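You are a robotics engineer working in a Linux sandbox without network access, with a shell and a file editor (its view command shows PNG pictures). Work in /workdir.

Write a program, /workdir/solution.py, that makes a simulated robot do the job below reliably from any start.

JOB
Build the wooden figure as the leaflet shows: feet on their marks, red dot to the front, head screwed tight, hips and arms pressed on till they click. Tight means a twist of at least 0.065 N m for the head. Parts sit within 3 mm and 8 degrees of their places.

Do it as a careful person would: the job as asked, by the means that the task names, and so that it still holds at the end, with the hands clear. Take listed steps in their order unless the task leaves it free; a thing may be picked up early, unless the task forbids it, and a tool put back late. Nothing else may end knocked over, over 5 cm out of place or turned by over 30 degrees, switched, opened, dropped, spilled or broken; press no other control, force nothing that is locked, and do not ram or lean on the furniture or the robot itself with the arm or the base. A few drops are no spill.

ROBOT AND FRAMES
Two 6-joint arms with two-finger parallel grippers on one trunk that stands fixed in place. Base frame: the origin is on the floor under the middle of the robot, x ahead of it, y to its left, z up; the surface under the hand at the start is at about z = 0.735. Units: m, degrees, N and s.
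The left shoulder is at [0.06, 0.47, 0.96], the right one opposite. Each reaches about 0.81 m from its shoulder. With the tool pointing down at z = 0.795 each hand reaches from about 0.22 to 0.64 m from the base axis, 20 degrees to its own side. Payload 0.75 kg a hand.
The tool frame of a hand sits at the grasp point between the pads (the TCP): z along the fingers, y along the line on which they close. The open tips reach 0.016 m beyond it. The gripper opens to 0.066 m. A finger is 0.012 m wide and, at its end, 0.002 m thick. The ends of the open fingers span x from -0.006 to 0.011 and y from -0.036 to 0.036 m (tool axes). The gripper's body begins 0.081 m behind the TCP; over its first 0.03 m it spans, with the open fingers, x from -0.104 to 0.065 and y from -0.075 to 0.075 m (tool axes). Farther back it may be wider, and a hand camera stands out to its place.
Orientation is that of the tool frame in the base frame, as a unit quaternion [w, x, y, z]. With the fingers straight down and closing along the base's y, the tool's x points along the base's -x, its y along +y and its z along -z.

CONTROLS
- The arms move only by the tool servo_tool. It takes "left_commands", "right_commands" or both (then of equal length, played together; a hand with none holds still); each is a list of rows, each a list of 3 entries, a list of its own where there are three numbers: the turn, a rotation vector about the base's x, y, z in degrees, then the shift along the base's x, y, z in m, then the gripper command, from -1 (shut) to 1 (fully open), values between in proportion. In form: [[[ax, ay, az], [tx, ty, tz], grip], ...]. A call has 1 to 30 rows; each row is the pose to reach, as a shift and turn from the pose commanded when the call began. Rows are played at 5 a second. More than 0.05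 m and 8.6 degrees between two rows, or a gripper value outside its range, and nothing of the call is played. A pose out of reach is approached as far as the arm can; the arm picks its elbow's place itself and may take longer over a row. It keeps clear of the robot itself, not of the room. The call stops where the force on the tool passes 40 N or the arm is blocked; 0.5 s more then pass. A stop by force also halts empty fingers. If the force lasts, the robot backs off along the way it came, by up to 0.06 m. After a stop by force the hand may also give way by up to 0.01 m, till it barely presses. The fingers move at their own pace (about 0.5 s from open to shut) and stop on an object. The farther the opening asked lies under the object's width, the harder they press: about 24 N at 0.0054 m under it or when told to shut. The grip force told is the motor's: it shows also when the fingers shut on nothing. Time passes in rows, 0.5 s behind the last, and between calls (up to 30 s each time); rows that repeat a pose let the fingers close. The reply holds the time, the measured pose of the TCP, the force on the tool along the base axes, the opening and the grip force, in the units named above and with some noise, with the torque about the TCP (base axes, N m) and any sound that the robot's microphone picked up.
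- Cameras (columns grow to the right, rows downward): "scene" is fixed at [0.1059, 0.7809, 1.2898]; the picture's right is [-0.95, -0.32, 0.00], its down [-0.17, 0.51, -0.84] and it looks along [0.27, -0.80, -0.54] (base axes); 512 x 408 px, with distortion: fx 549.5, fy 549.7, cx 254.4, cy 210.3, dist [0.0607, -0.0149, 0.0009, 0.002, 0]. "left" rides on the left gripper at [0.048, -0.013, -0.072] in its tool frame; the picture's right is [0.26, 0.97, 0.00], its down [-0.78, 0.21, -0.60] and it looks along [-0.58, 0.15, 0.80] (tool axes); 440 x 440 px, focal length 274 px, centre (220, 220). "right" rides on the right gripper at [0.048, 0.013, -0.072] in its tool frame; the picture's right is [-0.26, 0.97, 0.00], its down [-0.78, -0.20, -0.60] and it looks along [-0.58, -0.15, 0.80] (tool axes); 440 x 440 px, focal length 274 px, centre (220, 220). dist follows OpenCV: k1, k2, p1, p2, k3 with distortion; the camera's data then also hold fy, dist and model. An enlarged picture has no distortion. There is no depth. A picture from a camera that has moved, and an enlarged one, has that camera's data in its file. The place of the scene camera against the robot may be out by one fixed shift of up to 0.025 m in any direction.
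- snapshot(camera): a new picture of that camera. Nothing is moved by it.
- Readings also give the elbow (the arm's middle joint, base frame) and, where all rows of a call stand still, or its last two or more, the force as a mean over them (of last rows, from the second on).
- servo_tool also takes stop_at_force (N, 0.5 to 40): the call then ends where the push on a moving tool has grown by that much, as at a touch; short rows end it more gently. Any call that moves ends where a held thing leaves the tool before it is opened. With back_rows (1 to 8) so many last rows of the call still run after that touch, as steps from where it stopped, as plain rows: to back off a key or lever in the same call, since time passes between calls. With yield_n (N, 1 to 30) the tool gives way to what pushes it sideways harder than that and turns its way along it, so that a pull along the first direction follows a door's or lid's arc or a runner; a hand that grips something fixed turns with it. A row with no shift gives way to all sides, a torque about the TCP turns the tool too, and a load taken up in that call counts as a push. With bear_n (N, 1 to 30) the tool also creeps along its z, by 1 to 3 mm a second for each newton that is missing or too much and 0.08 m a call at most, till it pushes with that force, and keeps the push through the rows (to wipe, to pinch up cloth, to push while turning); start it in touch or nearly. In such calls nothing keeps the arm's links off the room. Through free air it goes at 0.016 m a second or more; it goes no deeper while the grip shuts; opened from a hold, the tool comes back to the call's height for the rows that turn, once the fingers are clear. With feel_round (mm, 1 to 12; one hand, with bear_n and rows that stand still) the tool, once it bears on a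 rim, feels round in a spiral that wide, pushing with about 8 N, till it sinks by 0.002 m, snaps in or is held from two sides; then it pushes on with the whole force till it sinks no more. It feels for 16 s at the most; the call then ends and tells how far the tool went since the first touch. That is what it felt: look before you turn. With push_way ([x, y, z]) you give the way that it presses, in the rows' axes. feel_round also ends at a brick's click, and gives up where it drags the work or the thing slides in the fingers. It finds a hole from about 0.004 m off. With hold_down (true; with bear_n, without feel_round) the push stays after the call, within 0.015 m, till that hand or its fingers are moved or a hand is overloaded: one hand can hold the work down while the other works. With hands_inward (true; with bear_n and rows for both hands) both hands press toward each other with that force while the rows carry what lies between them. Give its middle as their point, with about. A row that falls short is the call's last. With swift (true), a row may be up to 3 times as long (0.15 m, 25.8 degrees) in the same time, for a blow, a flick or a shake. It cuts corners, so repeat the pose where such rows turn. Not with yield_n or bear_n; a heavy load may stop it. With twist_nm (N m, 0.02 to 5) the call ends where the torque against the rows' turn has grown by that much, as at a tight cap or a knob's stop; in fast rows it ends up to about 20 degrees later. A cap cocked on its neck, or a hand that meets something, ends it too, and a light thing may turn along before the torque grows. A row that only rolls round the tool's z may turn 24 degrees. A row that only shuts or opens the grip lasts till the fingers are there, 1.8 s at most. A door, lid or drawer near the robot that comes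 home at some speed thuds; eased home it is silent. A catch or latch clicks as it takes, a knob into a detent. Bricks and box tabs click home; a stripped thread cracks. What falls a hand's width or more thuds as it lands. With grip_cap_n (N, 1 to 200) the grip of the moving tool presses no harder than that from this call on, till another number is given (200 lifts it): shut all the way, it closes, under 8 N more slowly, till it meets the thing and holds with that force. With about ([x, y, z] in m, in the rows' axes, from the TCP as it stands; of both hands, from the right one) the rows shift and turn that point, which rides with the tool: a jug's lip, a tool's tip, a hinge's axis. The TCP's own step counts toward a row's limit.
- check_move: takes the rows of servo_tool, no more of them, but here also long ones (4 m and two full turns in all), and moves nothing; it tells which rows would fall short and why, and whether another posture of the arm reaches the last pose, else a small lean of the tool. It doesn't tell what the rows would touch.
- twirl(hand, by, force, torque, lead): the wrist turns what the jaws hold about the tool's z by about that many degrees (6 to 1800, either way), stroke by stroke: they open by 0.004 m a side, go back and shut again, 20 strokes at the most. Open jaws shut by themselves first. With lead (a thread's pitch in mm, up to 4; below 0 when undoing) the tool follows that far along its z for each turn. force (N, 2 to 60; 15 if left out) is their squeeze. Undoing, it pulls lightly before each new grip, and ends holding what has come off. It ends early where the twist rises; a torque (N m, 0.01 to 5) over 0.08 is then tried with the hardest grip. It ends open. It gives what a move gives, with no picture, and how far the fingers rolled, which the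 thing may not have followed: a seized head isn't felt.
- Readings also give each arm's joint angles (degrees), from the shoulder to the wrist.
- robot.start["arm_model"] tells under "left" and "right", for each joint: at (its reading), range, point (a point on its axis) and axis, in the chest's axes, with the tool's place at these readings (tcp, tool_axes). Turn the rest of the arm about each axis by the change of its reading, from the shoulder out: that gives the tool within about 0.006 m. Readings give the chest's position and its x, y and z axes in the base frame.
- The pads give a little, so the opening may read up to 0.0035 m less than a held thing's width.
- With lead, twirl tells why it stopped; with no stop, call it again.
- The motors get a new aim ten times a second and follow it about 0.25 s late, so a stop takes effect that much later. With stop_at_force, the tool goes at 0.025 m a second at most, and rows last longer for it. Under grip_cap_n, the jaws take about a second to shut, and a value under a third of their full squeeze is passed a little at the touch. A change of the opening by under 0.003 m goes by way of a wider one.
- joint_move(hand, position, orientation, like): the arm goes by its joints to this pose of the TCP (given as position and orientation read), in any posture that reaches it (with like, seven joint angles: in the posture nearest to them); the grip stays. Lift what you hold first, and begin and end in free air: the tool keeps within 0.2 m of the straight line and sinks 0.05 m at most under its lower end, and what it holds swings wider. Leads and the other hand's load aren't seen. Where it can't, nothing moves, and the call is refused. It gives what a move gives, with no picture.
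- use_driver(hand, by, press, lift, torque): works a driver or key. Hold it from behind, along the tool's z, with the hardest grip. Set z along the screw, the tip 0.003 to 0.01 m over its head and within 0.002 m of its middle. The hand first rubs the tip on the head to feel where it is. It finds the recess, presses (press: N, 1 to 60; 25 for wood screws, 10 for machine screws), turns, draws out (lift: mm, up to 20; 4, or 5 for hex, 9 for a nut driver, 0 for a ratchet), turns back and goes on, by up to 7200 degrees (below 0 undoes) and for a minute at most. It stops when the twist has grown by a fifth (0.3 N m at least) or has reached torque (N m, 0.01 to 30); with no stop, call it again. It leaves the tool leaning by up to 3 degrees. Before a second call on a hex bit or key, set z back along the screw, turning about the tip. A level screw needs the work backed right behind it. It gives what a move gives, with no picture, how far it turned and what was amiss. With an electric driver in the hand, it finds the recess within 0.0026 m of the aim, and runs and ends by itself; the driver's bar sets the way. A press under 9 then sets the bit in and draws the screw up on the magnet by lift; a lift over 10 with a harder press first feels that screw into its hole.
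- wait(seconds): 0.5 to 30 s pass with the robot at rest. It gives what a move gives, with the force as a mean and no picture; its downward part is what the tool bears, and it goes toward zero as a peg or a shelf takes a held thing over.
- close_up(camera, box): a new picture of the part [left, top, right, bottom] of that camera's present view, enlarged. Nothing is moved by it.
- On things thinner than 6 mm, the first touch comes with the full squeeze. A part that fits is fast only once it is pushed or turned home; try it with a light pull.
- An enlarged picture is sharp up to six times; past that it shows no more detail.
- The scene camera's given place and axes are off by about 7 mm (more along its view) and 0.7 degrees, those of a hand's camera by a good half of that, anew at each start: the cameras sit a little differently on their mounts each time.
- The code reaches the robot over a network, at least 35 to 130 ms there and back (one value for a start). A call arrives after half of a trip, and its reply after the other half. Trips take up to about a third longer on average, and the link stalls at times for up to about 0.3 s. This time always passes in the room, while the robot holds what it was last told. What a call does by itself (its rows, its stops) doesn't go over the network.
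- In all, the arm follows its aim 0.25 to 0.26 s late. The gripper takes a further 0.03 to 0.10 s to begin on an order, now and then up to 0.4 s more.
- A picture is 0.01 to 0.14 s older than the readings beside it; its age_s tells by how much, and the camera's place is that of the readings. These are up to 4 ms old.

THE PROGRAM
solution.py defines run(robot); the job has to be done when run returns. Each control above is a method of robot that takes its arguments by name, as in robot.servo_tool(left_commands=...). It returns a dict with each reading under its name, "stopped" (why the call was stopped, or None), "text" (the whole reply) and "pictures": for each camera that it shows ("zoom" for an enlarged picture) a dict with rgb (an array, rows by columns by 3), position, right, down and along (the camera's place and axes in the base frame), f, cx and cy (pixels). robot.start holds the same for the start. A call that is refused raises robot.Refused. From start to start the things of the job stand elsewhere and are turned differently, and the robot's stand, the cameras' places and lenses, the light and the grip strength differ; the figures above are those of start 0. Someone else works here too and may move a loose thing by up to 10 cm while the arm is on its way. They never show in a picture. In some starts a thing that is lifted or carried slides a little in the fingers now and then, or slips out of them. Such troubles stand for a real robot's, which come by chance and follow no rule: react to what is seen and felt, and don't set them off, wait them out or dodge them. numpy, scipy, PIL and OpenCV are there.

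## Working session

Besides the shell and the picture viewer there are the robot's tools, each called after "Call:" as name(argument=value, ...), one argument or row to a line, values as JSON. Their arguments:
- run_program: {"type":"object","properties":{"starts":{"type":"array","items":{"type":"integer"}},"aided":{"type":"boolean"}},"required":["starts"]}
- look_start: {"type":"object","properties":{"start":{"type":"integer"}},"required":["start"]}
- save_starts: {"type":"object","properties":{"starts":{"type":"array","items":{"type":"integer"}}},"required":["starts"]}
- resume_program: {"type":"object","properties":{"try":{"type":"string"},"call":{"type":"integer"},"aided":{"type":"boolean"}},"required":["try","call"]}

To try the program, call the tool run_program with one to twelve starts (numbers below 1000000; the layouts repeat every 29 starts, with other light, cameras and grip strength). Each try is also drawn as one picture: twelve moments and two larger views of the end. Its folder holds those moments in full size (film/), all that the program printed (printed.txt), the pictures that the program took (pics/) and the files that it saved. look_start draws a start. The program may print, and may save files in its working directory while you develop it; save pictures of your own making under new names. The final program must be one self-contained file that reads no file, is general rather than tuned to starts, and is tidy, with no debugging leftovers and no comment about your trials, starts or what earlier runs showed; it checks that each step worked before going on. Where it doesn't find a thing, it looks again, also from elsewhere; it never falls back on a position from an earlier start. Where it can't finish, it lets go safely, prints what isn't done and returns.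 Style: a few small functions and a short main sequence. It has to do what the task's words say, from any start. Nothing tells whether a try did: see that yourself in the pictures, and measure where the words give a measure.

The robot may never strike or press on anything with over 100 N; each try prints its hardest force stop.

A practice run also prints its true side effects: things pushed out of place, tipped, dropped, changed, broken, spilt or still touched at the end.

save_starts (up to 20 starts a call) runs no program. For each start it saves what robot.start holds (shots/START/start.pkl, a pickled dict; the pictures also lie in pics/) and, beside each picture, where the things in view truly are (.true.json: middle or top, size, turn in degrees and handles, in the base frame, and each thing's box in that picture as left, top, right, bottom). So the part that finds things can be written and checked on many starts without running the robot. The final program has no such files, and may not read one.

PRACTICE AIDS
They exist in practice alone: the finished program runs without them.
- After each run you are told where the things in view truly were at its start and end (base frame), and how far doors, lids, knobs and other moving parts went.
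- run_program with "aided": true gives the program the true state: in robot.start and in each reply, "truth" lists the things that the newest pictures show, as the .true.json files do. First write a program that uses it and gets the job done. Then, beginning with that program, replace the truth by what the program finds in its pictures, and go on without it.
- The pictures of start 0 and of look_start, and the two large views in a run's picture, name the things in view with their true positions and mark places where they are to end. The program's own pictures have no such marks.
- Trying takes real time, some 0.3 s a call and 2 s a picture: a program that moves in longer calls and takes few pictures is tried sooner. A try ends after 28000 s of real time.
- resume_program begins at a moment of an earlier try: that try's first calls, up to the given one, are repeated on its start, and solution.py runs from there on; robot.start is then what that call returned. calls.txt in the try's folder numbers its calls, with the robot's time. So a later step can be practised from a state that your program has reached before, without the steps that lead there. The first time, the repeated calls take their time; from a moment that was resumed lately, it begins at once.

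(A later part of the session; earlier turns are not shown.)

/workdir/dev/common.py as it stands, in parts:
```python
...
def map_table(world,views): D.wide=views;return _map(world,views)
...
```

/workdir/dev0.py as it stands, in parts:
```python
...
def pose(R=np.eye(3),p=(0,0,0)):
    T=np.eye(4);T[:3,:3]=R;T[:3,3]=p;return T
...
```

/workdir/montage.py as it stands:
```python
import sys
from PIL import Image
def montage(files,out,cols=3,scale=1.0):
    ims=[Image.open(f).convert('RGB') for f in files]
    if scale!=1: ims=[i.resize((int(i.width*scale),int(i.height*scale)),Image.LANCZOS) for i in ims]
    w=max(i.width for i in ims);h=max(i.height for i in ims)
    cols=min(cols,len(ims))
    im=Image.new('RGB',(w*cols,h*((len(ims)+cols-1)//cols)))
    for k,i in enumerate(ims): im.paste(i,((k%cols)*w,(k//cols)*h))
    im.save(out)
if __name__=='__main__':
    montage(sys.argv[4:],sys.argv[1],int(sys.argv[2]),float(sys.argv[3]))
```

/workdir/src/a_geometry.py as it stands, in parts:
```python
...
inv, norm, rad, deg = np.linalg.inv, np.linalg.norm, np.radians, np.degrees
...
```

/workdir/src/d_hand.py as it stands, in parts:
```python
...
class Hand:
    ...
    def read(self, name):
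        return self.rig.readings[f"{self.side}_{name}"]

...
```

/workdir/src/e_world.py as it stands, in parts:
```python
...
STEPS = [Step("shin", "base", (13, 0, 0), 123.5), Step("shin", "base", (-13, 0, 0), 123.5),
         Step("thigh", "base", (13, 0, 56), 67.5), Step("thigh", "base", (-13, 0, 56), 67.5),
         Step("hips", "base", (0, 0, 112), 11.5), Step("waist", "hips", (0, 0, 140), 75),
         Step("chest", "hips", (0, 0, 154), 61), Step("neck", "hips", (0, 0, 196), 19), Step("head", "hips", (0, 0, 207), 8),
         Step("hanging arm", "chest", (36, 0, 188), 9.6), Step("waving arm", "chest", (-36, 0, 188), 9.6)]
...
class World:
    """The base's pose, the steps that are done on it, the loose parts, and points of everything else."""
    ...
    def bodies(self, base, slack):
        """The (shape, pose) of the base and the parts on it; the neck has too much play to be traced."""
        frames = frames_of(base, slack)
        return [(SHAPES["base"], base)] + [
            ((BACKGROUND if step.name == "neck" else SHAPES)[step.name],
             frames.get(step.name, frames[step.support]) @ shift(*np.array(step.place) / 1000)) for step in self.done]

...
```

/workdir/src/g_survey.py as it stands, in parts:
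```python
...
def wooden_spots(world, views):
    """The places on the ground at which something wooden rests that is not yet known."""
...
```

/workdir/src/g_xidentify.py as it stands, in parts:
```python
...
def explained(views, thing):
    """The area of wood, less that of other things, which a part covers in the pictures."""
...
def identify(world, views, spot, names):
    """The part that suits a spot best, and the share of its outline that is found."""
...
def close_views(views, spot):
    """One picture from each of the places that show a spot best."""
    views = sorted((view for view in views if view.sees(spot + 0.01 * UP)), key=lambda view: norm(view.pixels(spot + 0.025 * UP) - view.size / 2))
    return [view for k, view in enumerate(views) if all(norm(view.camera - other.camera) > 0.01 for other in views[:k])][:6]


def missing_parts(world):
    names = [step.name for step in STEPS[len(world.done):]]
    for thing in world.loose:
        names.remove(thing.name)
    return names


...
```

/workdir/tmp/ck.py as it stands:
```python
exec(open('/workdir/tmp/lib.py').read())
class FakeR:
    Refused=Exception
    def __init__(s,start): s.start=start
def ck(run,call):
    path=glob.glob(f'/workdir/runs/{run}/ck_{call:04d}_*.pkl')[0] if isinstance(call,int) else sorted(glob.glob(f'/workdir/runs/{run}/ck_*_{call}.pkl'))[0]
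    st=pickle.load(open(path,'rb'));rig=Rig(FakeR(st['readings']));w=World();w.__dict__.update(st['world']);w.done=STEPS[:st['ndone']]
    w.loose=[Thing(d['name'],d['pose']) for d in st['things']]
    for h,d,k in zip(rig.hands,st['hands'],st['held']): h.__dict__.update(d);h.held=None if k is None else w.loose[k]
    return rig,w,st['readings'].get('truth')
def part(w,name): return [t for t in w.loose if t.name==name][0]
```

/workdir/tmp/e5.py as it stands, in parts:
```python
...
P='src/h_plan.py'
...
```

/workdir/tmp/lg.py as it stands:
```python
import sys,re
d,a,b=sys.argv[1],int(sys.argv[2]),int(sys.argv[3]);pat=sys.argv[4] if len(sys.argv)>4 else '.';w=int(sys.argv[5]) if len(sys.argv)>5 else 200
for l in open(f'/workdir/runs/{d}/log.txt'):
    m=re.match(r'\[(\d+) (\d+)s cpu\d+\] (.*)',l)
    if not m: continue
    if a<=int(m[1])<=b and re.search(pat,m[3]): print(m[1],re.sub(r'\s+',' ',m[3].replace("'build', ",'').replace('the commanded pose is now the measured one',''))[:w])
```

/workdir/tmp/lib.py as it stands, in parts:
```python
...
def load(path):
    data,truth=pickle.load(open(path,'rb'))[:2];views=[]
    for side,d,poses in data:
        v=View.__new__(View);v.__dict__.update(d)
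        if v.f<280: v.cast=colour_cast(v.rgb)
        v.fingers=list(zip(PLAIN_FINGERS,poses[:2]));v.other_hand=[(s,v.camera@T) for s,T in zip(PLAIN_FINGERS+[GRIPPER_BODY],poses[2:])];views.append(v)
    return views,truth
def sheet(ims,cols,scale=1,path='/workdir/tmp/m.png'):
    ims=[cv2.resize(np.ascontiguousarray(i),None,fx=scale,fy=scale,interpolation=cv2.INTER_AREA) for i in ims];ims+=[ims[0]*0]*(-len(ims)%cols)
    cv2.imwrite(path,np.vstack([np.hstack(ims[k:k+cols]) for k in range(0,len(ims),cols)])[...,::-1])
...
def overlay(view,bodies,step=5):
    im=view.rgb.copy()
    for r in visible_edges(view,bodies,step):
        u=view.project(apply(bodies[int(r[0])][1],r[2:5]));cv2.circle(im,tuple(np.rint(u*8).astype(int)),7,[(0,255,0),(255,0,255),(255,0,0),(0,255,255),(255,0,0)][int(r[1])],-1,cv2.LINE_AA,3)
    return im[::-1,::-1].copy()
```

```bash
cd /workdir; python3 montage.py tmp/m.png 2 0.8 runs/023_start1/dbg/0766* runs/023_start1/dbg/0786* runs/023_start1/dbg/0780*  runs/023_start1/dbg/0829*; python3 montage.py tmp/m2.png 3 0.8 runs/023_start5/dbg/0685* runs/023_start5/dbg/0767* runs/023_start18/dbg/0730* runs/023_start18/dbg/0735* runs/023_start18/dbg/0383* runs/023_start18/dbg/0385*; python3 tmp/lg.py 023_start1 926 975 . 150
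```

```text
926 adopt spots 2 missing [] odd []
926 CHECKPOINT step9 926
926 best_of hanging arm left score 3.27 at [0.33 0.24 0.74] lean -10->82 goal [0.37 0.11 0.94]
932 refind hanging arm 0.64 [-0.01 -0. 0.78 0.94 -0.82 0.08]
935 refind hanging arm 0.67 [-0. -0. -0.04 -0.1 0.06 0.07]
941 grasp hanging arm width 9.6/11.8 hold err [ 0.48 0.59 -0.25 3.46 0. 1.54] skew 0
943 find_base right [-0.09 -0.22 -0.17 0.7 0.45 -0.94]
949 measure [0.57 0.58] miss [ 0.31 -0.94 -1.08 -2.82 1.71 24.59] hips [0.16 0.06 0.55] chest [-0.04 0.02 0.62]
951 marks -90.1 -> -90.1 ([0.366, 0.079, 0.807], -91.0, 0)
954 measure [0.75 0.68] miss [ 0.57 -1.54 -0.62 -3.62 0.7 24.47] hips [0.11 0.1 0.59] chest [-0.04 -0.01 0.94]
959 measure [0.78 0.68] miss [-0.14 -0.22 0.7 1.12 -1.77 14.8 ] hips [0.09 0.13 0.77] chest [-0.04 -0.03 1.63]
963 engage miss [-0.19 -0. -0.4 -1.24 -0.18 1.86]
964 lower 0.003 miss [-0.12 0.01 -0.4 -1.33 -0.34 1.55]
967 measure [0.73 0.68] miss [-0.01 0.06 0.25 -1.46 -0.91 1.61] hips [0.09 0.09 0.63] chest [-0.07 -0.02 1.91]
968  servo_tool {} None heard: snap
974 measure [0.74 0.66] miss [ 0.64 -0.32 -0.77 -0.16 -0.24 0.14] hips [0.11 0.09 0.94] chest [-0.04 -0.08 2.17]
974 check OK hanging arm miss [ 0.64 -0.32 -0.77 -0.16 -0.24 0.14] TRUE base[0.366, 0.079] y-91.0 shi(13,8,28 y1 t0) thi(-13,-0,84 y-64 t0) shi(-13,8,28 y
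974 CHECKPOINT step10 974
974 best_of waving arm right score 3.85 at [ 0.33 -0.08 0.74] lean 16->79 goal [0.37 0.04 0.94]
```

View /workdir/tmp/m.png

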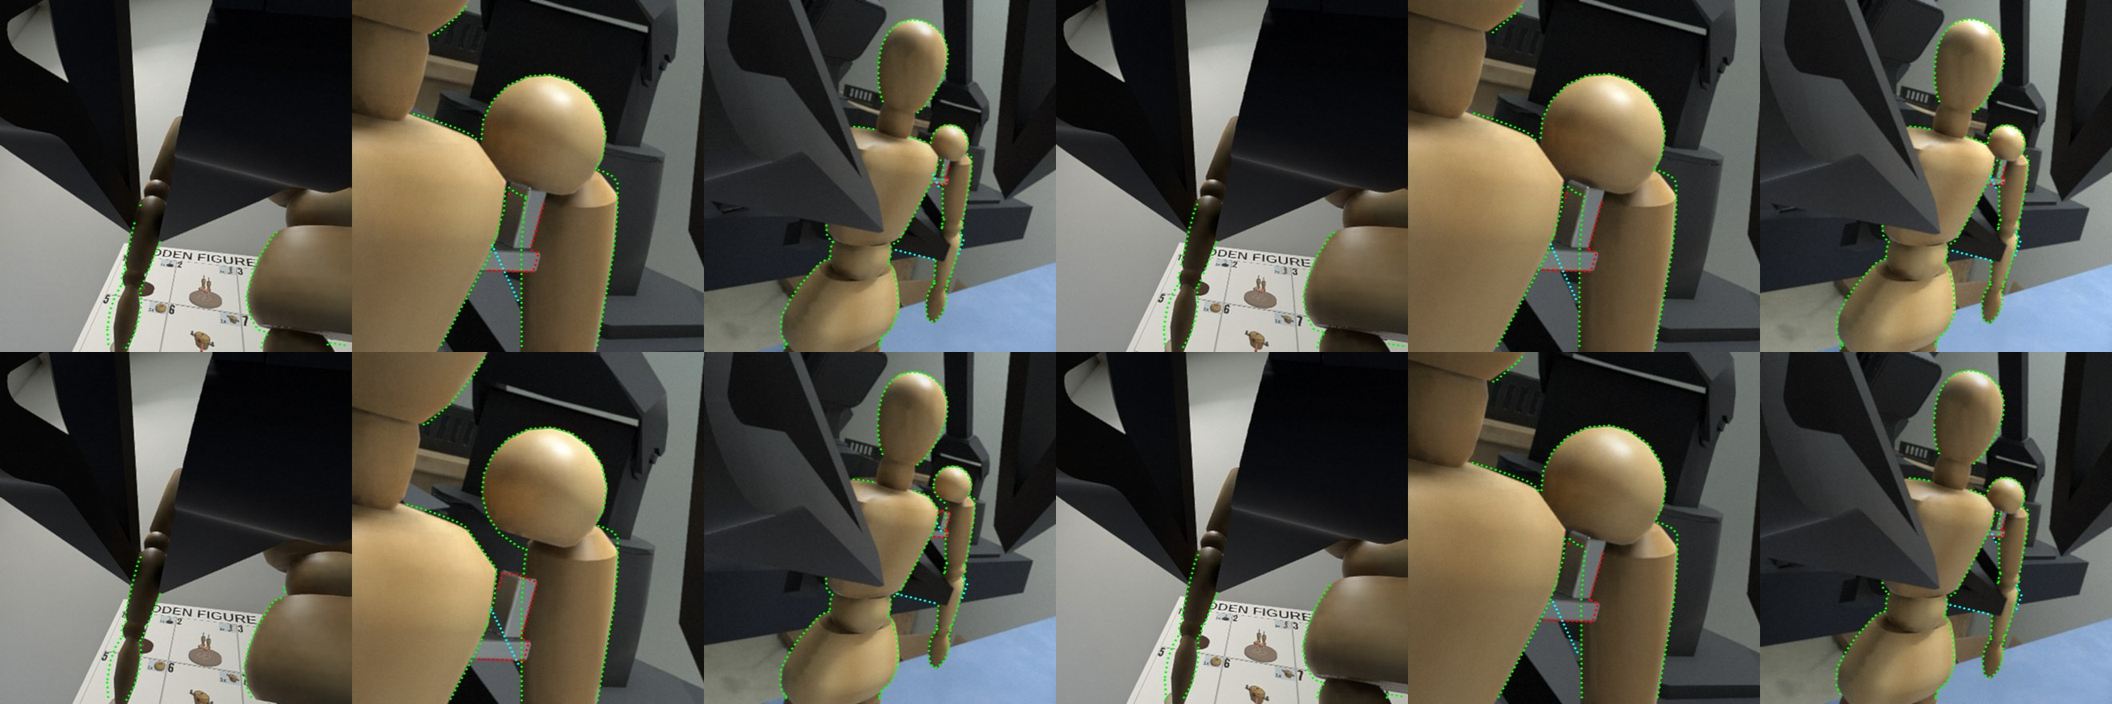

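View /workdir/tmp/m2.png

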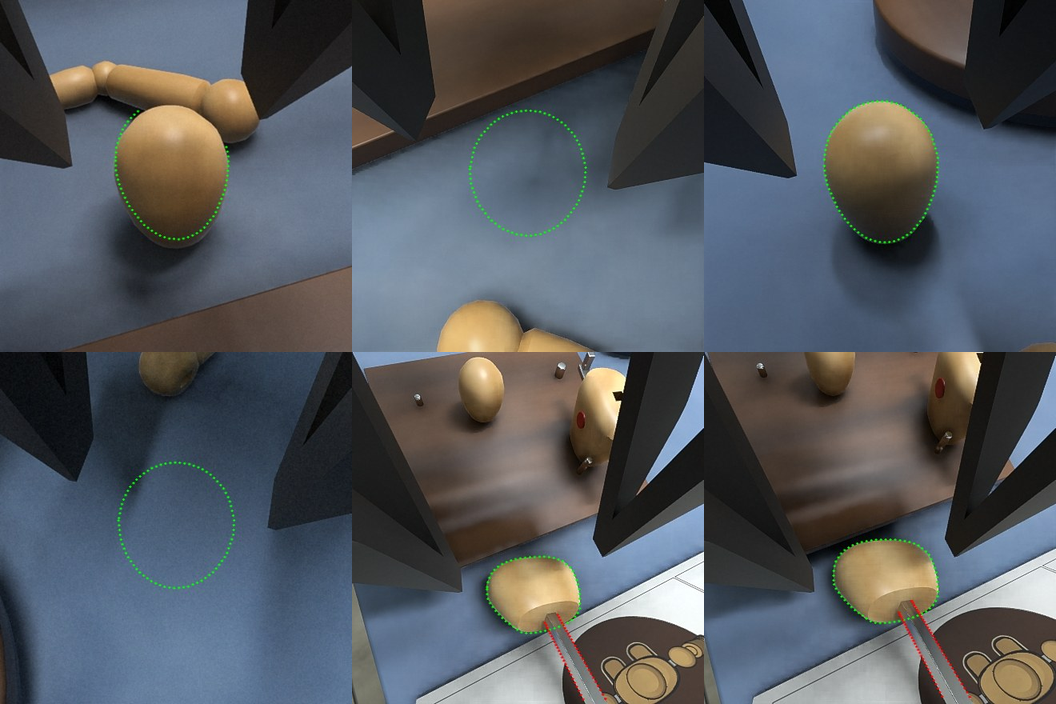

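```bash
cd /workdir; cat > tmp/t31.py <<'EOF'
exec(open('/workdir/tmp/ck.py').read())
run,name=sys.argv[1:3]
for p in sorted(glob.glob(f'/workdir/runs/{run}/ck_*.pkl')):
    c=int(p.split('ck_')[1][:4])
    if int(sys.argv[3])<=c<=int(sys.argv[4]):
        rig,w,T=ck(run,c)
        print(p.split('/')[-1],[(t['centre'],t.get('yaw'),t.get('tilt')) for t in T or [] if name in t['name']],[(np.round(t.middle,3),round(deg(np.arccos(t.pose[2,2])))) for t in w.loose if name in t.name], [round(h.opening*1e3,1) for h in rig.hands])
for p in sorted(glob.glob(f'/workdir/runs/{run}/survey_*.pkl')):
    print(p.split('/')[-1],[(t['centre'],t.get('yaw'),t.get('tilt')) for t in pickle.load(open(p,'rb'))[1] if name in t['name']])
EOF
python3 tmp/t31.py 023_start5 head 660 880; python3 tmp/t31.py 023_start18 head 700 850; python3 tmp/t31.py 023_start18 hips 370 490;  python3 tmp/t31.py 023_start18 waving 700 1060; python3 tmp/t31.py 023_start5 waving 660 1160; cat runs/023_start5/printed.txt
```

```text
ck_0661_step8.pkl [([0.374, -0.087, 0.764], -90.0, 0)] [(array([ 0.37, -0.09,  0.76]), 0)] [49.7, 21.7]
ck_0685_clear.pkl [([0.312, -0.049, 0.752], -81.0, 0)] [(array([ 0.3 , -0.05,  0.75]), 0)] [49.7, 32.9]
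ck_0705_survey.pkl [([0.312, -0.049, 0.752], -81.0, 0)] [] [65.7, 65.9]
ck_0761_step8.pkl [([0.312, -0.049, 0.752], -81.0, 0)] [(array([ 0.3 , -0.05,  0.75]), 0)] [65.7, 65.9]
ck_0767_clear.pkl [([0.315, -0.117, 0.752], -77.0, 0)] [(array([ 0.3 , -0.05,  0.75]), 0)] [35.6, 65.9]
ck_0788_survey.pkl [([0.315, -0.117, 0.752], -77.0, 0)] [] [65.7, 65.9]
ck_0877_step8.pkl [([0.315, -0.117, 0.752], -77.0, 0)] [(array([ 0.31, -0.12,  0.75]), 0)] [65.7, 65.9]
survey_0160.pkl [([0.374, -0.087, 0.764], -90.0, 0)]
survey_0551.pkl [([0.374, -0.087, 0.764], -90.0, 0)]
survey_0761.pkl [([0.312, -0.049, 0.752], -81.0, 0)]
survey_0877.pkl [([0.315, -0.117, 0.752], -77.0, 0)]
survey_1154.pkl [([0.306, 0.096, 0.979], 108.0, 0)]
ck_0708_step8.pkl [([0.441, -0.102, 0.764], 28.0, 0)] [(array([ 0.44, -0.1 ,  0.76]), 0)] [21.6, 36.3]
ck_0735_clear.pkl [([0.266, 0.073, 0.752], 166.0, 0)] [(array([ 0.27, -0.01,  0.75]), 0)] [35.7, 32.5]
ck_0757_survey.pkl [([0.266, 0.083, 0.752], 165.0, 0)] [] [65.7, 65.5]
ck_0842_step8.pkl [([0.266, 0.083, 0.752], 165.0, 0)] [(array([0.27, 0.08, 0.75]), 0)] [65.7, 65.5]
survey_0155.pkl [([0.441, -0.102, 0.764], 28.0, 0)]
survey_0483.pkl [([0.441, -0.102, 0.764], 28.0, 0)]
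survey_0842.pkl [([0.266, 0.083, 0.752], 165.0, 0)]
survey_1051.pkl [([0.351, 0.062, 0.979], 27.0, 0)]
ck_0378_step4.pkl [([0.586, -0.116, 0.781], 73.0, 47)] [(array([ 0.58, -0.12,  0.78]), 47)] [27.9, 24.1]
ck_0388_clear.pkl [([0.586, -0.117, 0.782], 71.0, 47)] [(array([ 0.58, -0.12,  0.77]), 47)] [27.9, 43.7]
ck_0410_survey.pkl [([0.585, -0.13, 0.779], 70.0, 49)] [] [65.9, 65.7]
ck_0483_step4.pkl [([0.585, -0.13, 0.779], 70.0, 49)] [(array([ 0.58, -0.12,  0.77]), 49)] [65.9, 65.7]
survey_0155.pkl [([0.586, -0.116, 0.781], 73.0, 47)]
survey_0483.pkl [([0.585, -0.13, 0.779], 70.0, 49)]
survey_0842.pkl [([0.351, 0.065, 0.919], 95.0, 0)]
survey_1051.pkl [([0.351, 0.062, 0.919], 93.0, 0)]
ck_0708_step8.pkl [([0.291, -0.096, 0.742], -117.0, 89)] [(array([ 0.28, -0.09,  0.76]), 20)] [21.6, 36.3]
ck_0735_clear.pkl [([0.291, -0.096, 0.742], -117.0, 89)] [(array([ 0.28, -0.09,  0.76]), 20)] [35.7, 32.5]
ck_0757_survey.pkl [([0.291, -0.096, 0.742], -117.0, 89)] [(array([ 0.28, -0.09,  0.76]), 20)] [65.7, 65.5]
ck_0842_step8.pkl [([0.291, -0.096, 0.742], -117.0, 89)] [(array([ 0.28, -0.09,  0.76]), 20)] [65.7, 65.5]
ck_0938_step9.pkl [([0.291, -0.096, 0.742], -117.0, 89)] [(array([ 0.28, -0.09,  0.76]), 20)] [32.8, 35.5]
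ck_0982_clear.pkl [([0.291, -0.096, 0.742], -117.0, 89)] [(array([ 0.28, -0.09,  0.76]), 20)] [18.5, 35.5]
ck_0982_step10.pkl [([0.291, -0.096, 0.742], -117.0, 89)] [(array([ 0.28, -0.09,  0.76]), 20)] [18.5, 35.5]
ck_1004_survey.pkl [([0.291, -0.096, 0.742], -117.0, 89)] [] [65.9, 65.5]
ck_1051_step10.pkl [([0.291, -0.096, 0.742], -117.0, 89)] [(array([ 0.28, -0.1 ,  0.74]), 88)] [65.9, 65.5]
survey_0155.pkl [([0.291, -0.096, 0.742], -117.0, 89)]
survey_0483.pkl [([0.291, -0.096, 0.742], -117.0, 89)]
survey_0842.pkl [([0.291, -0.096, 0.742], -117.0, 89)]
survey_1051.pkl [([0.291, -0.096, 0.742], -117.0, 89)]
ck_0661_step8.pkl [([0.275, -0.066, 0.742], -139.0, 89)] [(array([ 0.26, -0.06,  0.76]), 20)] [49.7, 21.7]
ck_0685_clear.pkl [([0.275, -0.066, 0.742], -139.0, 89)] [(array([ 0.26, -0.06,  0.76]), 20)] [49.7, 32.9]
ck_0705_survey.pkl [([0.275, -0.066, 0.742], -139.0, 89)] [(array([ 0.26, -0.06,  0.76]), 20)] [65.7, 65.9]
ck_0761_step8.pkl [([0.275, -0.066, 0.742], -139.0, 89)] [(array([ 0.26, -0.06,  0.76]), 20)] [65.7, 65.9]
ck_0767_clear.pkl [([0.275, -0.066, 0.742], -139.0, 89)] [(array([ 0.26, -0.06,  0.76]), 20)] [35.6, 65.9]
ck_0788_survey.pkl [([0.275, -0.066, 0.742], -139.0, 89)] [(array([ 0.26, -0.06,  0.76]), 20)] [65.7, 65.9]
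ck_0877_step8.pkl [([0.275, -0.066, 0.742], -139.0, 89)] [(array([ 0.26, -0.06,  0.76]), 20)] [65.7, 65.9]
ck_0989_step9.pkl [([0.275, -0.066, 0.742], -139.0, 89)] [(array([ 0.26, -0.06,  0.76]), 20)] [32.8, 35.4]
ck_1069_clear.pkl [([0.275, -0.066, 0.742], -139.0, 89)] [(array([ 0.26, -0.06,  0.76]), 20)] [18.6, 35.4]
ck_1069_step10.pkl [([0.275, -0.066, 0.742], -139.0, 89)] [(array([ 0.26, -0.06,  0.76]), 20)] [18.6, 35.4]
ck_1097_survey.pkl [([0.275, -0.066, 0.742], -139.0, 89)] [] [65.7, 66.0]
ck_1154_step10.pkl [([0.275, -0.066, 0.742], -139.0, 89)] [(array([ 0.27, -0.06,  0.74]), 88)] [65.7, 66.0]
survey_0160.pkl [([0.275, -0.066, 0.742], -139.0, 89)]
survey_0551.pkl [([0.275, -0.066, 0.742], -139.0, 89)]
survey_0761.pkl [([0.275, -0.066, 0.742], -139.0, 89)]
survey_0877.pkl [([0.275, -0.066, 0.742], -139.0, 89)]
survey_1154.pkl [([0.275, -0.066, 0.742], -139.0, 89)]
Setback: the left hand was stopped: stopped in row 8 (left hand): the held thing left the tool; the commanded pose is now the measured one
Setback: the head does not rest as it was put down
Setback: the head is not where it was
Setback: there is no way to bring the waving arm to the figure
The figure is built.
```

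```bash
cd /workdir; cat src/d_hand.py
```

```text
# ---------------------------------------------------------------- the robot

FULL_OPENING = 0.066
BACKLASH = rad([0.15, 0.65, 0.3, 0.05, 0.05, 0.05])
PLAIN_FINGERS = [untraced(finger) for finger in FINGERS]


class Trouble(Exception):
    """A step has not worked, but another attempt may."""


class Rig:
    """The robot with its two hands, its newest readings and the number of clicks it has heard."""

    def __init__(self, robot):
        self.robot, self.readings, self.clicks = robot, dict(robot.start), 0
        self.hands = [Hand(self, side) for side in SIDE]

    def call(self, control, **arguments):
        try:
            reply = getattr(self.robot, control)(**arguments)
        except self.robot.Refused as refusal:
            raise Trouble(f"{control} was refused: {refusal}")
        self.readings.update(reply)
        self.clicks += bool(re.search("heard:.*(snap|click)", reply["text"]))
        return reply


class Hand:
    """One arm. Poses are true ones: the readings corrected by the calibration."""

    def __init__(self, rig, side):
        self.rig, self.side = rig, side
        self.offsets, self.stand, self.mount = np.zeros(6), np.eye(4), camera_mount(side)
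        self.cast, self.lag, self.grip = np.array([0.1, 0.0]), np.zeros(6), 1.0
        self.held, self.hold, self.command = None, None, self.reading

    def read(self, name):
        return self.rig.readings[f"{self.side}_{name}"]

    @property
    def other(self):
        return self.rig.hands[self is self.rig.hands[0]]

    @property
    def opening(self):
        return self.read("grip_width")

    @property
    def reading(self):
        T = shift(*self.read("position"))
        T[:3, :3] = Rotation.from_quat(np.roll(self.read("orientation"), -1)).as_matrix()
        return T

    @property
    def q(self):
        return joints(self.side, self.reading)[0]

    @property
    def tool(self):
        return self.tool_at(self.q)

    def tool_at(self, q):
        return self.stand @ links(self.side, q + self.offsets)[2]

    def solve(self, T):
        return joints(self.side, inv(self.stand) @ T, self.offsets)

    def rows(self, aims):
        """Rows of servo_tool that lead from the present joint angles through the aims."""
        lead = wrap(joints(self.side, self.command)[0] - self.q)
        return [gap(self.command, T) for T in links(self.side, np.asarray(aims) + lead)[2]]

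    def servo(self, rows, **options):
        commands = [[deg(row[:3]).tolist(), row[3:].tolist(), self.grip] for row in rows]
        reply = self.rig.call("servo_tool", **{self.side + "_commands": commands}, **options)
        cut_short = reply["stopped"] or "out of reach" in reply["text"]
        self.command = self.reading if cut_short else nudge(self.command, rows[-1])
        return reply

    def take_command(self):
        """Commands the pose that is read, so that the commanded pose is known from here on."""
        self.command = self.reading
        self.rig.call("joint_move", hand=self.side, position=list(self.read("position")),
                      orientation=list(self.read("orientation")), like=list(self.read("joint angles")))

    def roll(self, angle, step, **options):
        """Turns the last joint alone by the angle, so many degrees a row."""
        angles = np.linspace(0, angle, int(abs(angle) / rad(step)) + 2)[1:]
        return self.servo([np.r_[self.command[:3, 2] * a, 0, 0, 0] for a in np.r_[angles, angle, angle]], **options)

    def spaced(self, corners, step, angle):
        """Joint angles along straight joint moves through the corners, in steps of limited size."""
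        path = []
        for a, b in itertools.pairwise(corners):
            T = links(self.side, np.linspace(a, b, 7))[2]
            far = norm(np.diff(T[:, :3, 3], axis=0), axis=1).max() * 6 / step
            wide = max(norm(turn_of(T[1:] @ inv(T[:-1])), axis=1).max() * 6, abs(b - a).max() / 1.5) / rad(angle)
            path += list(np.linspace(a, b, int(max(far, wide)) + 2)[1:])

    def play(self, path, touching=False, slow=False):
        """Follows joint angles, leading each joint by the play that its friction causes.

        Friction alone can trip the force limit of a stretched arm, so a path in free air goes on once more, slowly.
        """
        while len(path):
            start, lag, aims = self.q, self.lag, [self.q]
            for q, step in zip(path[:24], np.diff(np.vstack([start, path[:24]]), axis=0)):
                lag = np.clip(lag + 5 * step, -BACKLASH, BACKLASH)
                aims.append(q + lag - self.lag)
            aims = self.spaced(aims, 0.046, 8)[:29]
            stopped = self.servo(self.rows(np.vstack([aims, aims[-1]])))["stopped"]
            self.lag = self.lag + aims[-1] - self.q
            if stopped or not touching:
                self.lag = np.clip(self.lag, -BACKLASH, BACKLASH)
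            if stopped and (touching or slow or "force" not in stopped):
                raise Trouble(f"the {self.side} hand was stopped: {stopped}")
            if stopped:
                rest = path[norm(path[:24] - self.q, axis=1).argmin():]
                return self.play(self.spaced([self.q, *rest], 0.008, 2), slow=True)
            path = path[24:]

    def line(self, goal, step=0.012, touching=False):
        """Moves the tool straight to a pose."""
        start = self.tool
        way = gap(start, goal)
        count = int(max(norm(way[3:]) / step, norm(way[:3]) / (8 * step))) + 1
        path, room = self.solve(np.array([nudge(start, way * k / count) for k in range(1, count + 1)]))
        if room.min() < -rad(4) or abs(np.diff(np.vstack([self.q, path]), axis=0)).max() > 1:
            raise Trouble(f"the {self.side} hand cannot reach that far")
        self.play(path, touching)

    def settle(self, goal, within=0.001, attempts=4):
        """Repeats small corrections till the tool rests near the pose; gives the distance that is left."""
        for attempt in range(attempts + 1):
            miss = gap(self.tool, goal)
            miss = np.hypot(norm(miss[3:]), 0.05 * norm(miss[:3]))
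            if miss < within or attempt == attempts:
                return miss
            self.line(goal)

    def open_to(self, width, **options):
        self.grip = float(np.clip(2 * width / FULL_OPENING - 1, -1, 1))
        self.servo(np.zeros((4, 6)), **options)

    def gripper(self, T, fingers=PLAIN_FINGERS):
        """The (shape, pose) of the fingers of this hand with its tool at T."""
        return [(shape, T @ shift(0, s * self.opening / 2, 0)) for shape, s in zip(fingers, (1, -1))]

    def look(self, point=None, radius=0.0):
        """A picture of the whole view, or one enlarged to the ball of that radius about a point."""
        if point is None:
            reply = self.rig.call("snapshot", camera=self.side)
        else:
            X = apply(inv(self.tool @ self.mount), point)
            half = float(np.clip(274 * radius / max(X[2], 0.01), 37, 220))
            u, v = np.clip(220 + 274 * X[:2] / max(X[2], 0.01), half, 440 - half).tolist()
            reply = self.rig.call("close_up", camera=self.side, box=[u - half, v - half, u + half, v + half])
        picture = next(iter(reply["pictures"].values()))
        camera = self.tool @ self.mount
        if point is None:
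            self.cast = colour_cast(picture["rgb"])
        other = self.other.gripper(self.other.tool, FINGERS) + [(GRIPPER_BODY, self.other.tool)]
        return View(picture, camera, self.cast, self.gripper(inv(self.mount)), other)

    def aimed(self, point, turns, distance, dip=0.0):
        """Tool poses with the given turns whose camera sees the point so many degrees off the fingertips."""
        sight = np.stack([0 * dip, -np.sin(rad(dip)), np.cos(rad(dip))], -1) * np.asarray(distance)[..., None]
        return placed(turns, point - (turns[..., :3, :3] @ apply(self.mount, sight)[..., None])[..., 0])
```

```bash
cd /workdir; cat src/g_survey.py | sed -n 1,104p; grep -h "adopt" runs/023_start*/log.txt | cut -c1-200
```

```text
# ---------------------------------------------------------------- surveying the table

CELL = 0.003
MAP = plane((0.15, -0.45), (0.9, 0.7), CELL, TABLE)


def covering_views(world, hands, points, count):
    """(hand, pose, points shown from a new side) for views that show the points from as many sides as may be."""
    options, sights = [], []
    for hand in hands:
        azimuth, lean, roll, distance = RANDOM.uniform((-40, -30, -50, 0.22), (130, 30, 50, 0.34), (1500, 4)).T
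        poses = hand.aimed(RANDOM.choice(points, 1500), tool_turn(azimuth * SIDE[hand.side], lean, roll), distance, 14.0)
        q, reach = hand.solve(poses)
        poses, q = poses[reach > rad(10)], q[reach > rad(10)]
        poses = poses[world.room().clearance(hand, q, FULL_OPENING) > 0.025]
        eyes, X = (poses @ hand.mount)[:, None, :3, 3] - points, apply(inv(poses @ hand.mount), points)
        u, v = X[..., 0] / X[..., 2], X[..., 1] / X[..., 2]
        shown = (X[..., 2] > 0) & (abs(u) < np.clip(0.36 - 0.25 * v, 0, 0.7) + 0.4 * (v < -0.2)) & (abs(v) < 0.68)
        worth = shown * ~behind_stand(eyes + points, -eyes) * np.minimum(0.35 / norm(X, axis=2), 1) ** 2
        options += [(hand, pose) for pose in poses]
        sights.append(np.dstack([unit(eyes), worth]).astype(np.float32))
    sights, chosen = np.concatenate(sights), []
    novelty, seen = np.ones(sights.shape[:2]), np.zeros(len(points))
    while len(chosen) < min(count, len(options)) and seen.min() < 4.5:
        k = (sights[..., 3] * novelty / (1 + seen) ** 2).sum(1).argmax()
        new = (sights[k, :, 3] * novelty[k] > 0.3) & (seen < 4.5)
        novelty[:, new] = np.minimum(novelty, norm(sights[..., :3] - sights[k, :, :3], axis=2) / 0.7)[:, new]
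        seen += sights[k, :, 3] * new
        chosen.append((*options[k], points[new]))
    return sorted(chosen, key=lambda option: (option[0].side, option[0].solve(option[1])[0][5]))


def visit(world, posts):
    """Takes the hands to their posts one after the other, and yields each hand and its points there."""
    for hand, pose, points in posts:
        travel_home(world, hand.other)
        if hand.opening < FULL_OPENING - 0.003:
            hand.open_to(FULL_OPENING)
        travel(world, hand, pose, 0.02)
        yield hand, points


def votes(views, places):
    """In how many views each place looks like wood, table, board, paper and cloth."""
    return np.moveaxis(sum(sample(view.layers, view.pixels(places)) / np.float32(100) for view in views), -1, 0)


def rectangle(half, x, y):
    """A pattern in the map's cells that fills the ranges x and y."""
    u, v = np.mgrid[-half:half + 1, -half:half + 1] * CELL
    return soft(np.minimum(u - x[0], x[1] - u) / CELL) * soft(np.minimum(v - y[0], y[1] - v) / CELL)


def under(points):
    """The cells of the map under the convex hull of the points."""
    mask = np.zeros(MAP.shape[:2], np.uint8)
    paint(mask, (points - MAP[0, 0])[:, 1::-1] / CELL)
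    return mask > 0


def map_table(world, views):
    """Finds the leaflet, the boards and the cloth, and with them the height of the ground on which parts can be."""
    wood, blue, brown, paper, cloth = votes(views, MAP)
    pattern = rectangle(80, (-0.015, 0.03), (-0.225, 0.225)) - 2 * rectangle(80, (0, 0.03), (-0.21, 0.21))
    leaflet = best_match((blue - paper) / (blue + paper + brown + 1), MAP, pattern, range(-90, 91))[1]
    covered = under(apply(leaflet, LEAFLET.points)) | ndimage.binary_closing(cloth > 0.7 + 4 * (blue + brown) + wood, iterations=5)
    table = ndimage.binary_opening(blue > 1 + paper, iterations=6)
    disc, ground = under(apply(world.base, SHAPES["base"][3].points)), np.full(table.shape, TABLE)
    points, places = [thinned(apply(leaflet, LEAFLET.skin), 0.005)], MAP + (BOARD - TABLE) * UP
    _, blue, brown, paper, _ = votes(views, places)
    for shape in BOARDS:
        a, b, _ = shape[0].points.max(0)
        pattern = 2 * rectangle(45, (-a, a), (-b, b)) - rectangle(45, (-a - 0.02, a + 0.02), (-b - 0.02, b + 0.02))
        pose = best_match((brown - blue) / (brown + blue + paper + 1) * (ground == TABLE) * ~disc, places, pattern,
                          deg(heading(leaflet[:, 0])) + np.arange(-135, -45, 2))[1]
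        ground[under(apply(pose, shape[0].points))] = BOARD
        points.append(apply(pose, skin_of(shape)))
    for places in (MAP[::2, ::2] + height * UP for height in np.arange(0.004, 0.085, 0.007)):
        _, blue, brown, paper, cloth = votes(views, places)
        points.append(places[cloth > 0.7 + 4 * (blue + brown + paper)])
    free = ndimage.binary_erosion(under(MAP[table | disc | (ground > TABLE)]) & ~covered, iterations=2)
    world.fixed, world.ground = np.vstack(points), np.where(free, ground, np.nan)


def wooden_spots(world, views):
    """The places on the ground at which something wooden rests that is not yet known."""
    ground = np.where(under(apply(world.base, SHAPES["base"][3].points)), DISC, np.nan_to_num(world.ground))
    places, found = np.dstack([MAP[..., :2], ground]), np.zeros(ground.shape, bool)
    known = cKDTree(np.vstack([thing.skin for thing in world.figure[1:] + world.loose] + [[0, 0, 0]]))
    for height in (0.006, 0.022, 0.036):
        wood, blue, brown, paper, cloth = votes(views, places + height * UP)
        wooden = (wood > 1.7 + 2 * blue + brown + 0.5 * (paper + cloth)) & np.isfinite(world.ground)
        wooden[wooden] = known.query(places[wooden] + height * UP)[0] > 0.008 + 0.4 * height
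        found |= ndimage.binary_opening(wooden, np.ones((2, 2)))
    labels, count = ndimage.label(ndimage.binary_dilation(found, iterations=2), np.ones((3, 3)))
    spots = []
    for group in (found & (labels == k + 1) for k in range(count)):
        cores, count = ndimage.label(ndimage.binary_erosion(group, iterations=3))
        for cells in [group] + [cores == k + 1 for k in range(count if count > 1 else 0)]:
            if all(norm(places[cells].mean(0) - spot) > 0.008 for spot in spots):
                spots.append(places[cells].mean(0))
    return np.reshape(spots, (-1, 3))
[163 167s cpu27] adopt spots 12 missing ['head'] odd []
[185 221s cpu31] adopt spots 2 missing [] odd []
[926 1202s cpu76] adopt spots 2 missing [] odd []
[155 141s cpu23] adopt spots 12 missing [] odd ['waving arm 20 vs waving arm 89']
[483 574s cpu57] adopt spots 5 missing [] odd ['waving arm 20 vs waving arm 89']
[842 1031s cpu87] adopt spots 7 missing [] odd ['waving arm 20 vs waving arm 89']
[1051 1385s cpu102] adopt spots 2 missing [] odd []
[167 166s cpu31] adopt spots 13 missing [] odd []
[152 149s cpu26] adopt spots 11 missing ['waist', 'waving arm'] odd []
[184 197s cpu33] adopt spots 4 missing [] odd []
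[161 144s cpu27] adopt spots 13 missing [] odd ['waist 0 vs waist ball 180']
[150 153s cpu26] adopt spots 11 missing [] odd []
[160 159s cpu27] adopt spots 13 missing [] odd ['waving arm 20 vs waving arm 89']
[551 693s cpu60] adopt spots 3 missing [] odd ['waving arm 20 vs waving arm 89']
[761 998s cpu82] adopt spots 4 missing [] odd ['waving arm 20 vs waving arm 89']
[877 1187s cpu94] adopt spots 7 missing [] odd ['waving arm 20 vs waving arm 89']
[1154 1610s cpu120] adopt spots 4 missing [] odd []
[158 150s cpu28] adopt spots 12 missing ['hanging arm'] odd []
[175 198s cpu32] adopt spots 1 missing [] odd []
[264 319s cpu40] adopt spots 3 missing ['shin'] odd []
[281 348s cpu45] adopt spots 1 missing [] odd ['shin 111 vs shin with foot 87']
[444 606s cpu63] adopt spots 2 missing [] odd []
```

```bash
cd /workdir; cat > tmp/t32.py <<'EOF'
exec(open('/workdir/tmp/lib.py').read())
import time
path,name=sys.argv[1:3]
V,truth=load(path);w=World();P=pickle.load(open(path,'rb'));w.base=P[2];w.done=STEPS[:P[3]] if len(P)>3 else []
wide=[v for v in V if v.f<280];close=[v for v in V if v.f>=280]
map_table(w,wide[:11]);S=wooden_spots(w,wide[:11]);t=[t for t in truth if name in t['name']][0];ims=[]
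for spot in S:
    if norm(spot[:2]-t['centre'][:2])<.06:
        C=close_views(close,spot)
        for rep in range(3):
            th,sc=identify(w,C,spot,sorted(set(missing_parts(w))));print(spot,len(C),th.name,round(sc,2),th.middle,deg(np.arccos(th.pose[2,2])),explained(C,th))
        ims+=[overlay(v,v.bodies([(th.shape,th.pose)])) for v in C]
sheet(ims,6,.6)
EOF
python3 tmp/t32.py runs/023_start5/survey_0160.pkl waving;  python3 tmp/t32.py runs/023_start18/survey_0155.pkl waving
```

```text
[ 0.26 -0.05  0.73] 4 waving arm 0.75 [ 0.27 -0.06  0.74] 88.3135679030329 0.4203158610448558
[ 0.26 -0.05  0.73] 4 thigh 0.32 [ 0.27 -0.04  0.74] 97.81131573500916 0.22289625888144757
[ 0.26 -0.05  0.73] 4 waving arm 0.59 [ 0.26 -0.06  0.76] 20.043560725672645 0.2798573449422477
[ 0.28 -0.09  0.73] 5 waving arm 0.81 [ 0.28 -0.1   0.74] 88.31356772642204 0.5462180248080416
[ 0.28 -0.09  0.73] 5 waving arm 0.81 [ 0.28 -0.1   0.74] 88.31356773105645 0.5460756625880692
[ 0.28 -0.09  0.73] 5 waving arm 0.81 [ 0.28 -0.1   0.74] 88.31356772875722 0.5461282460529283
```

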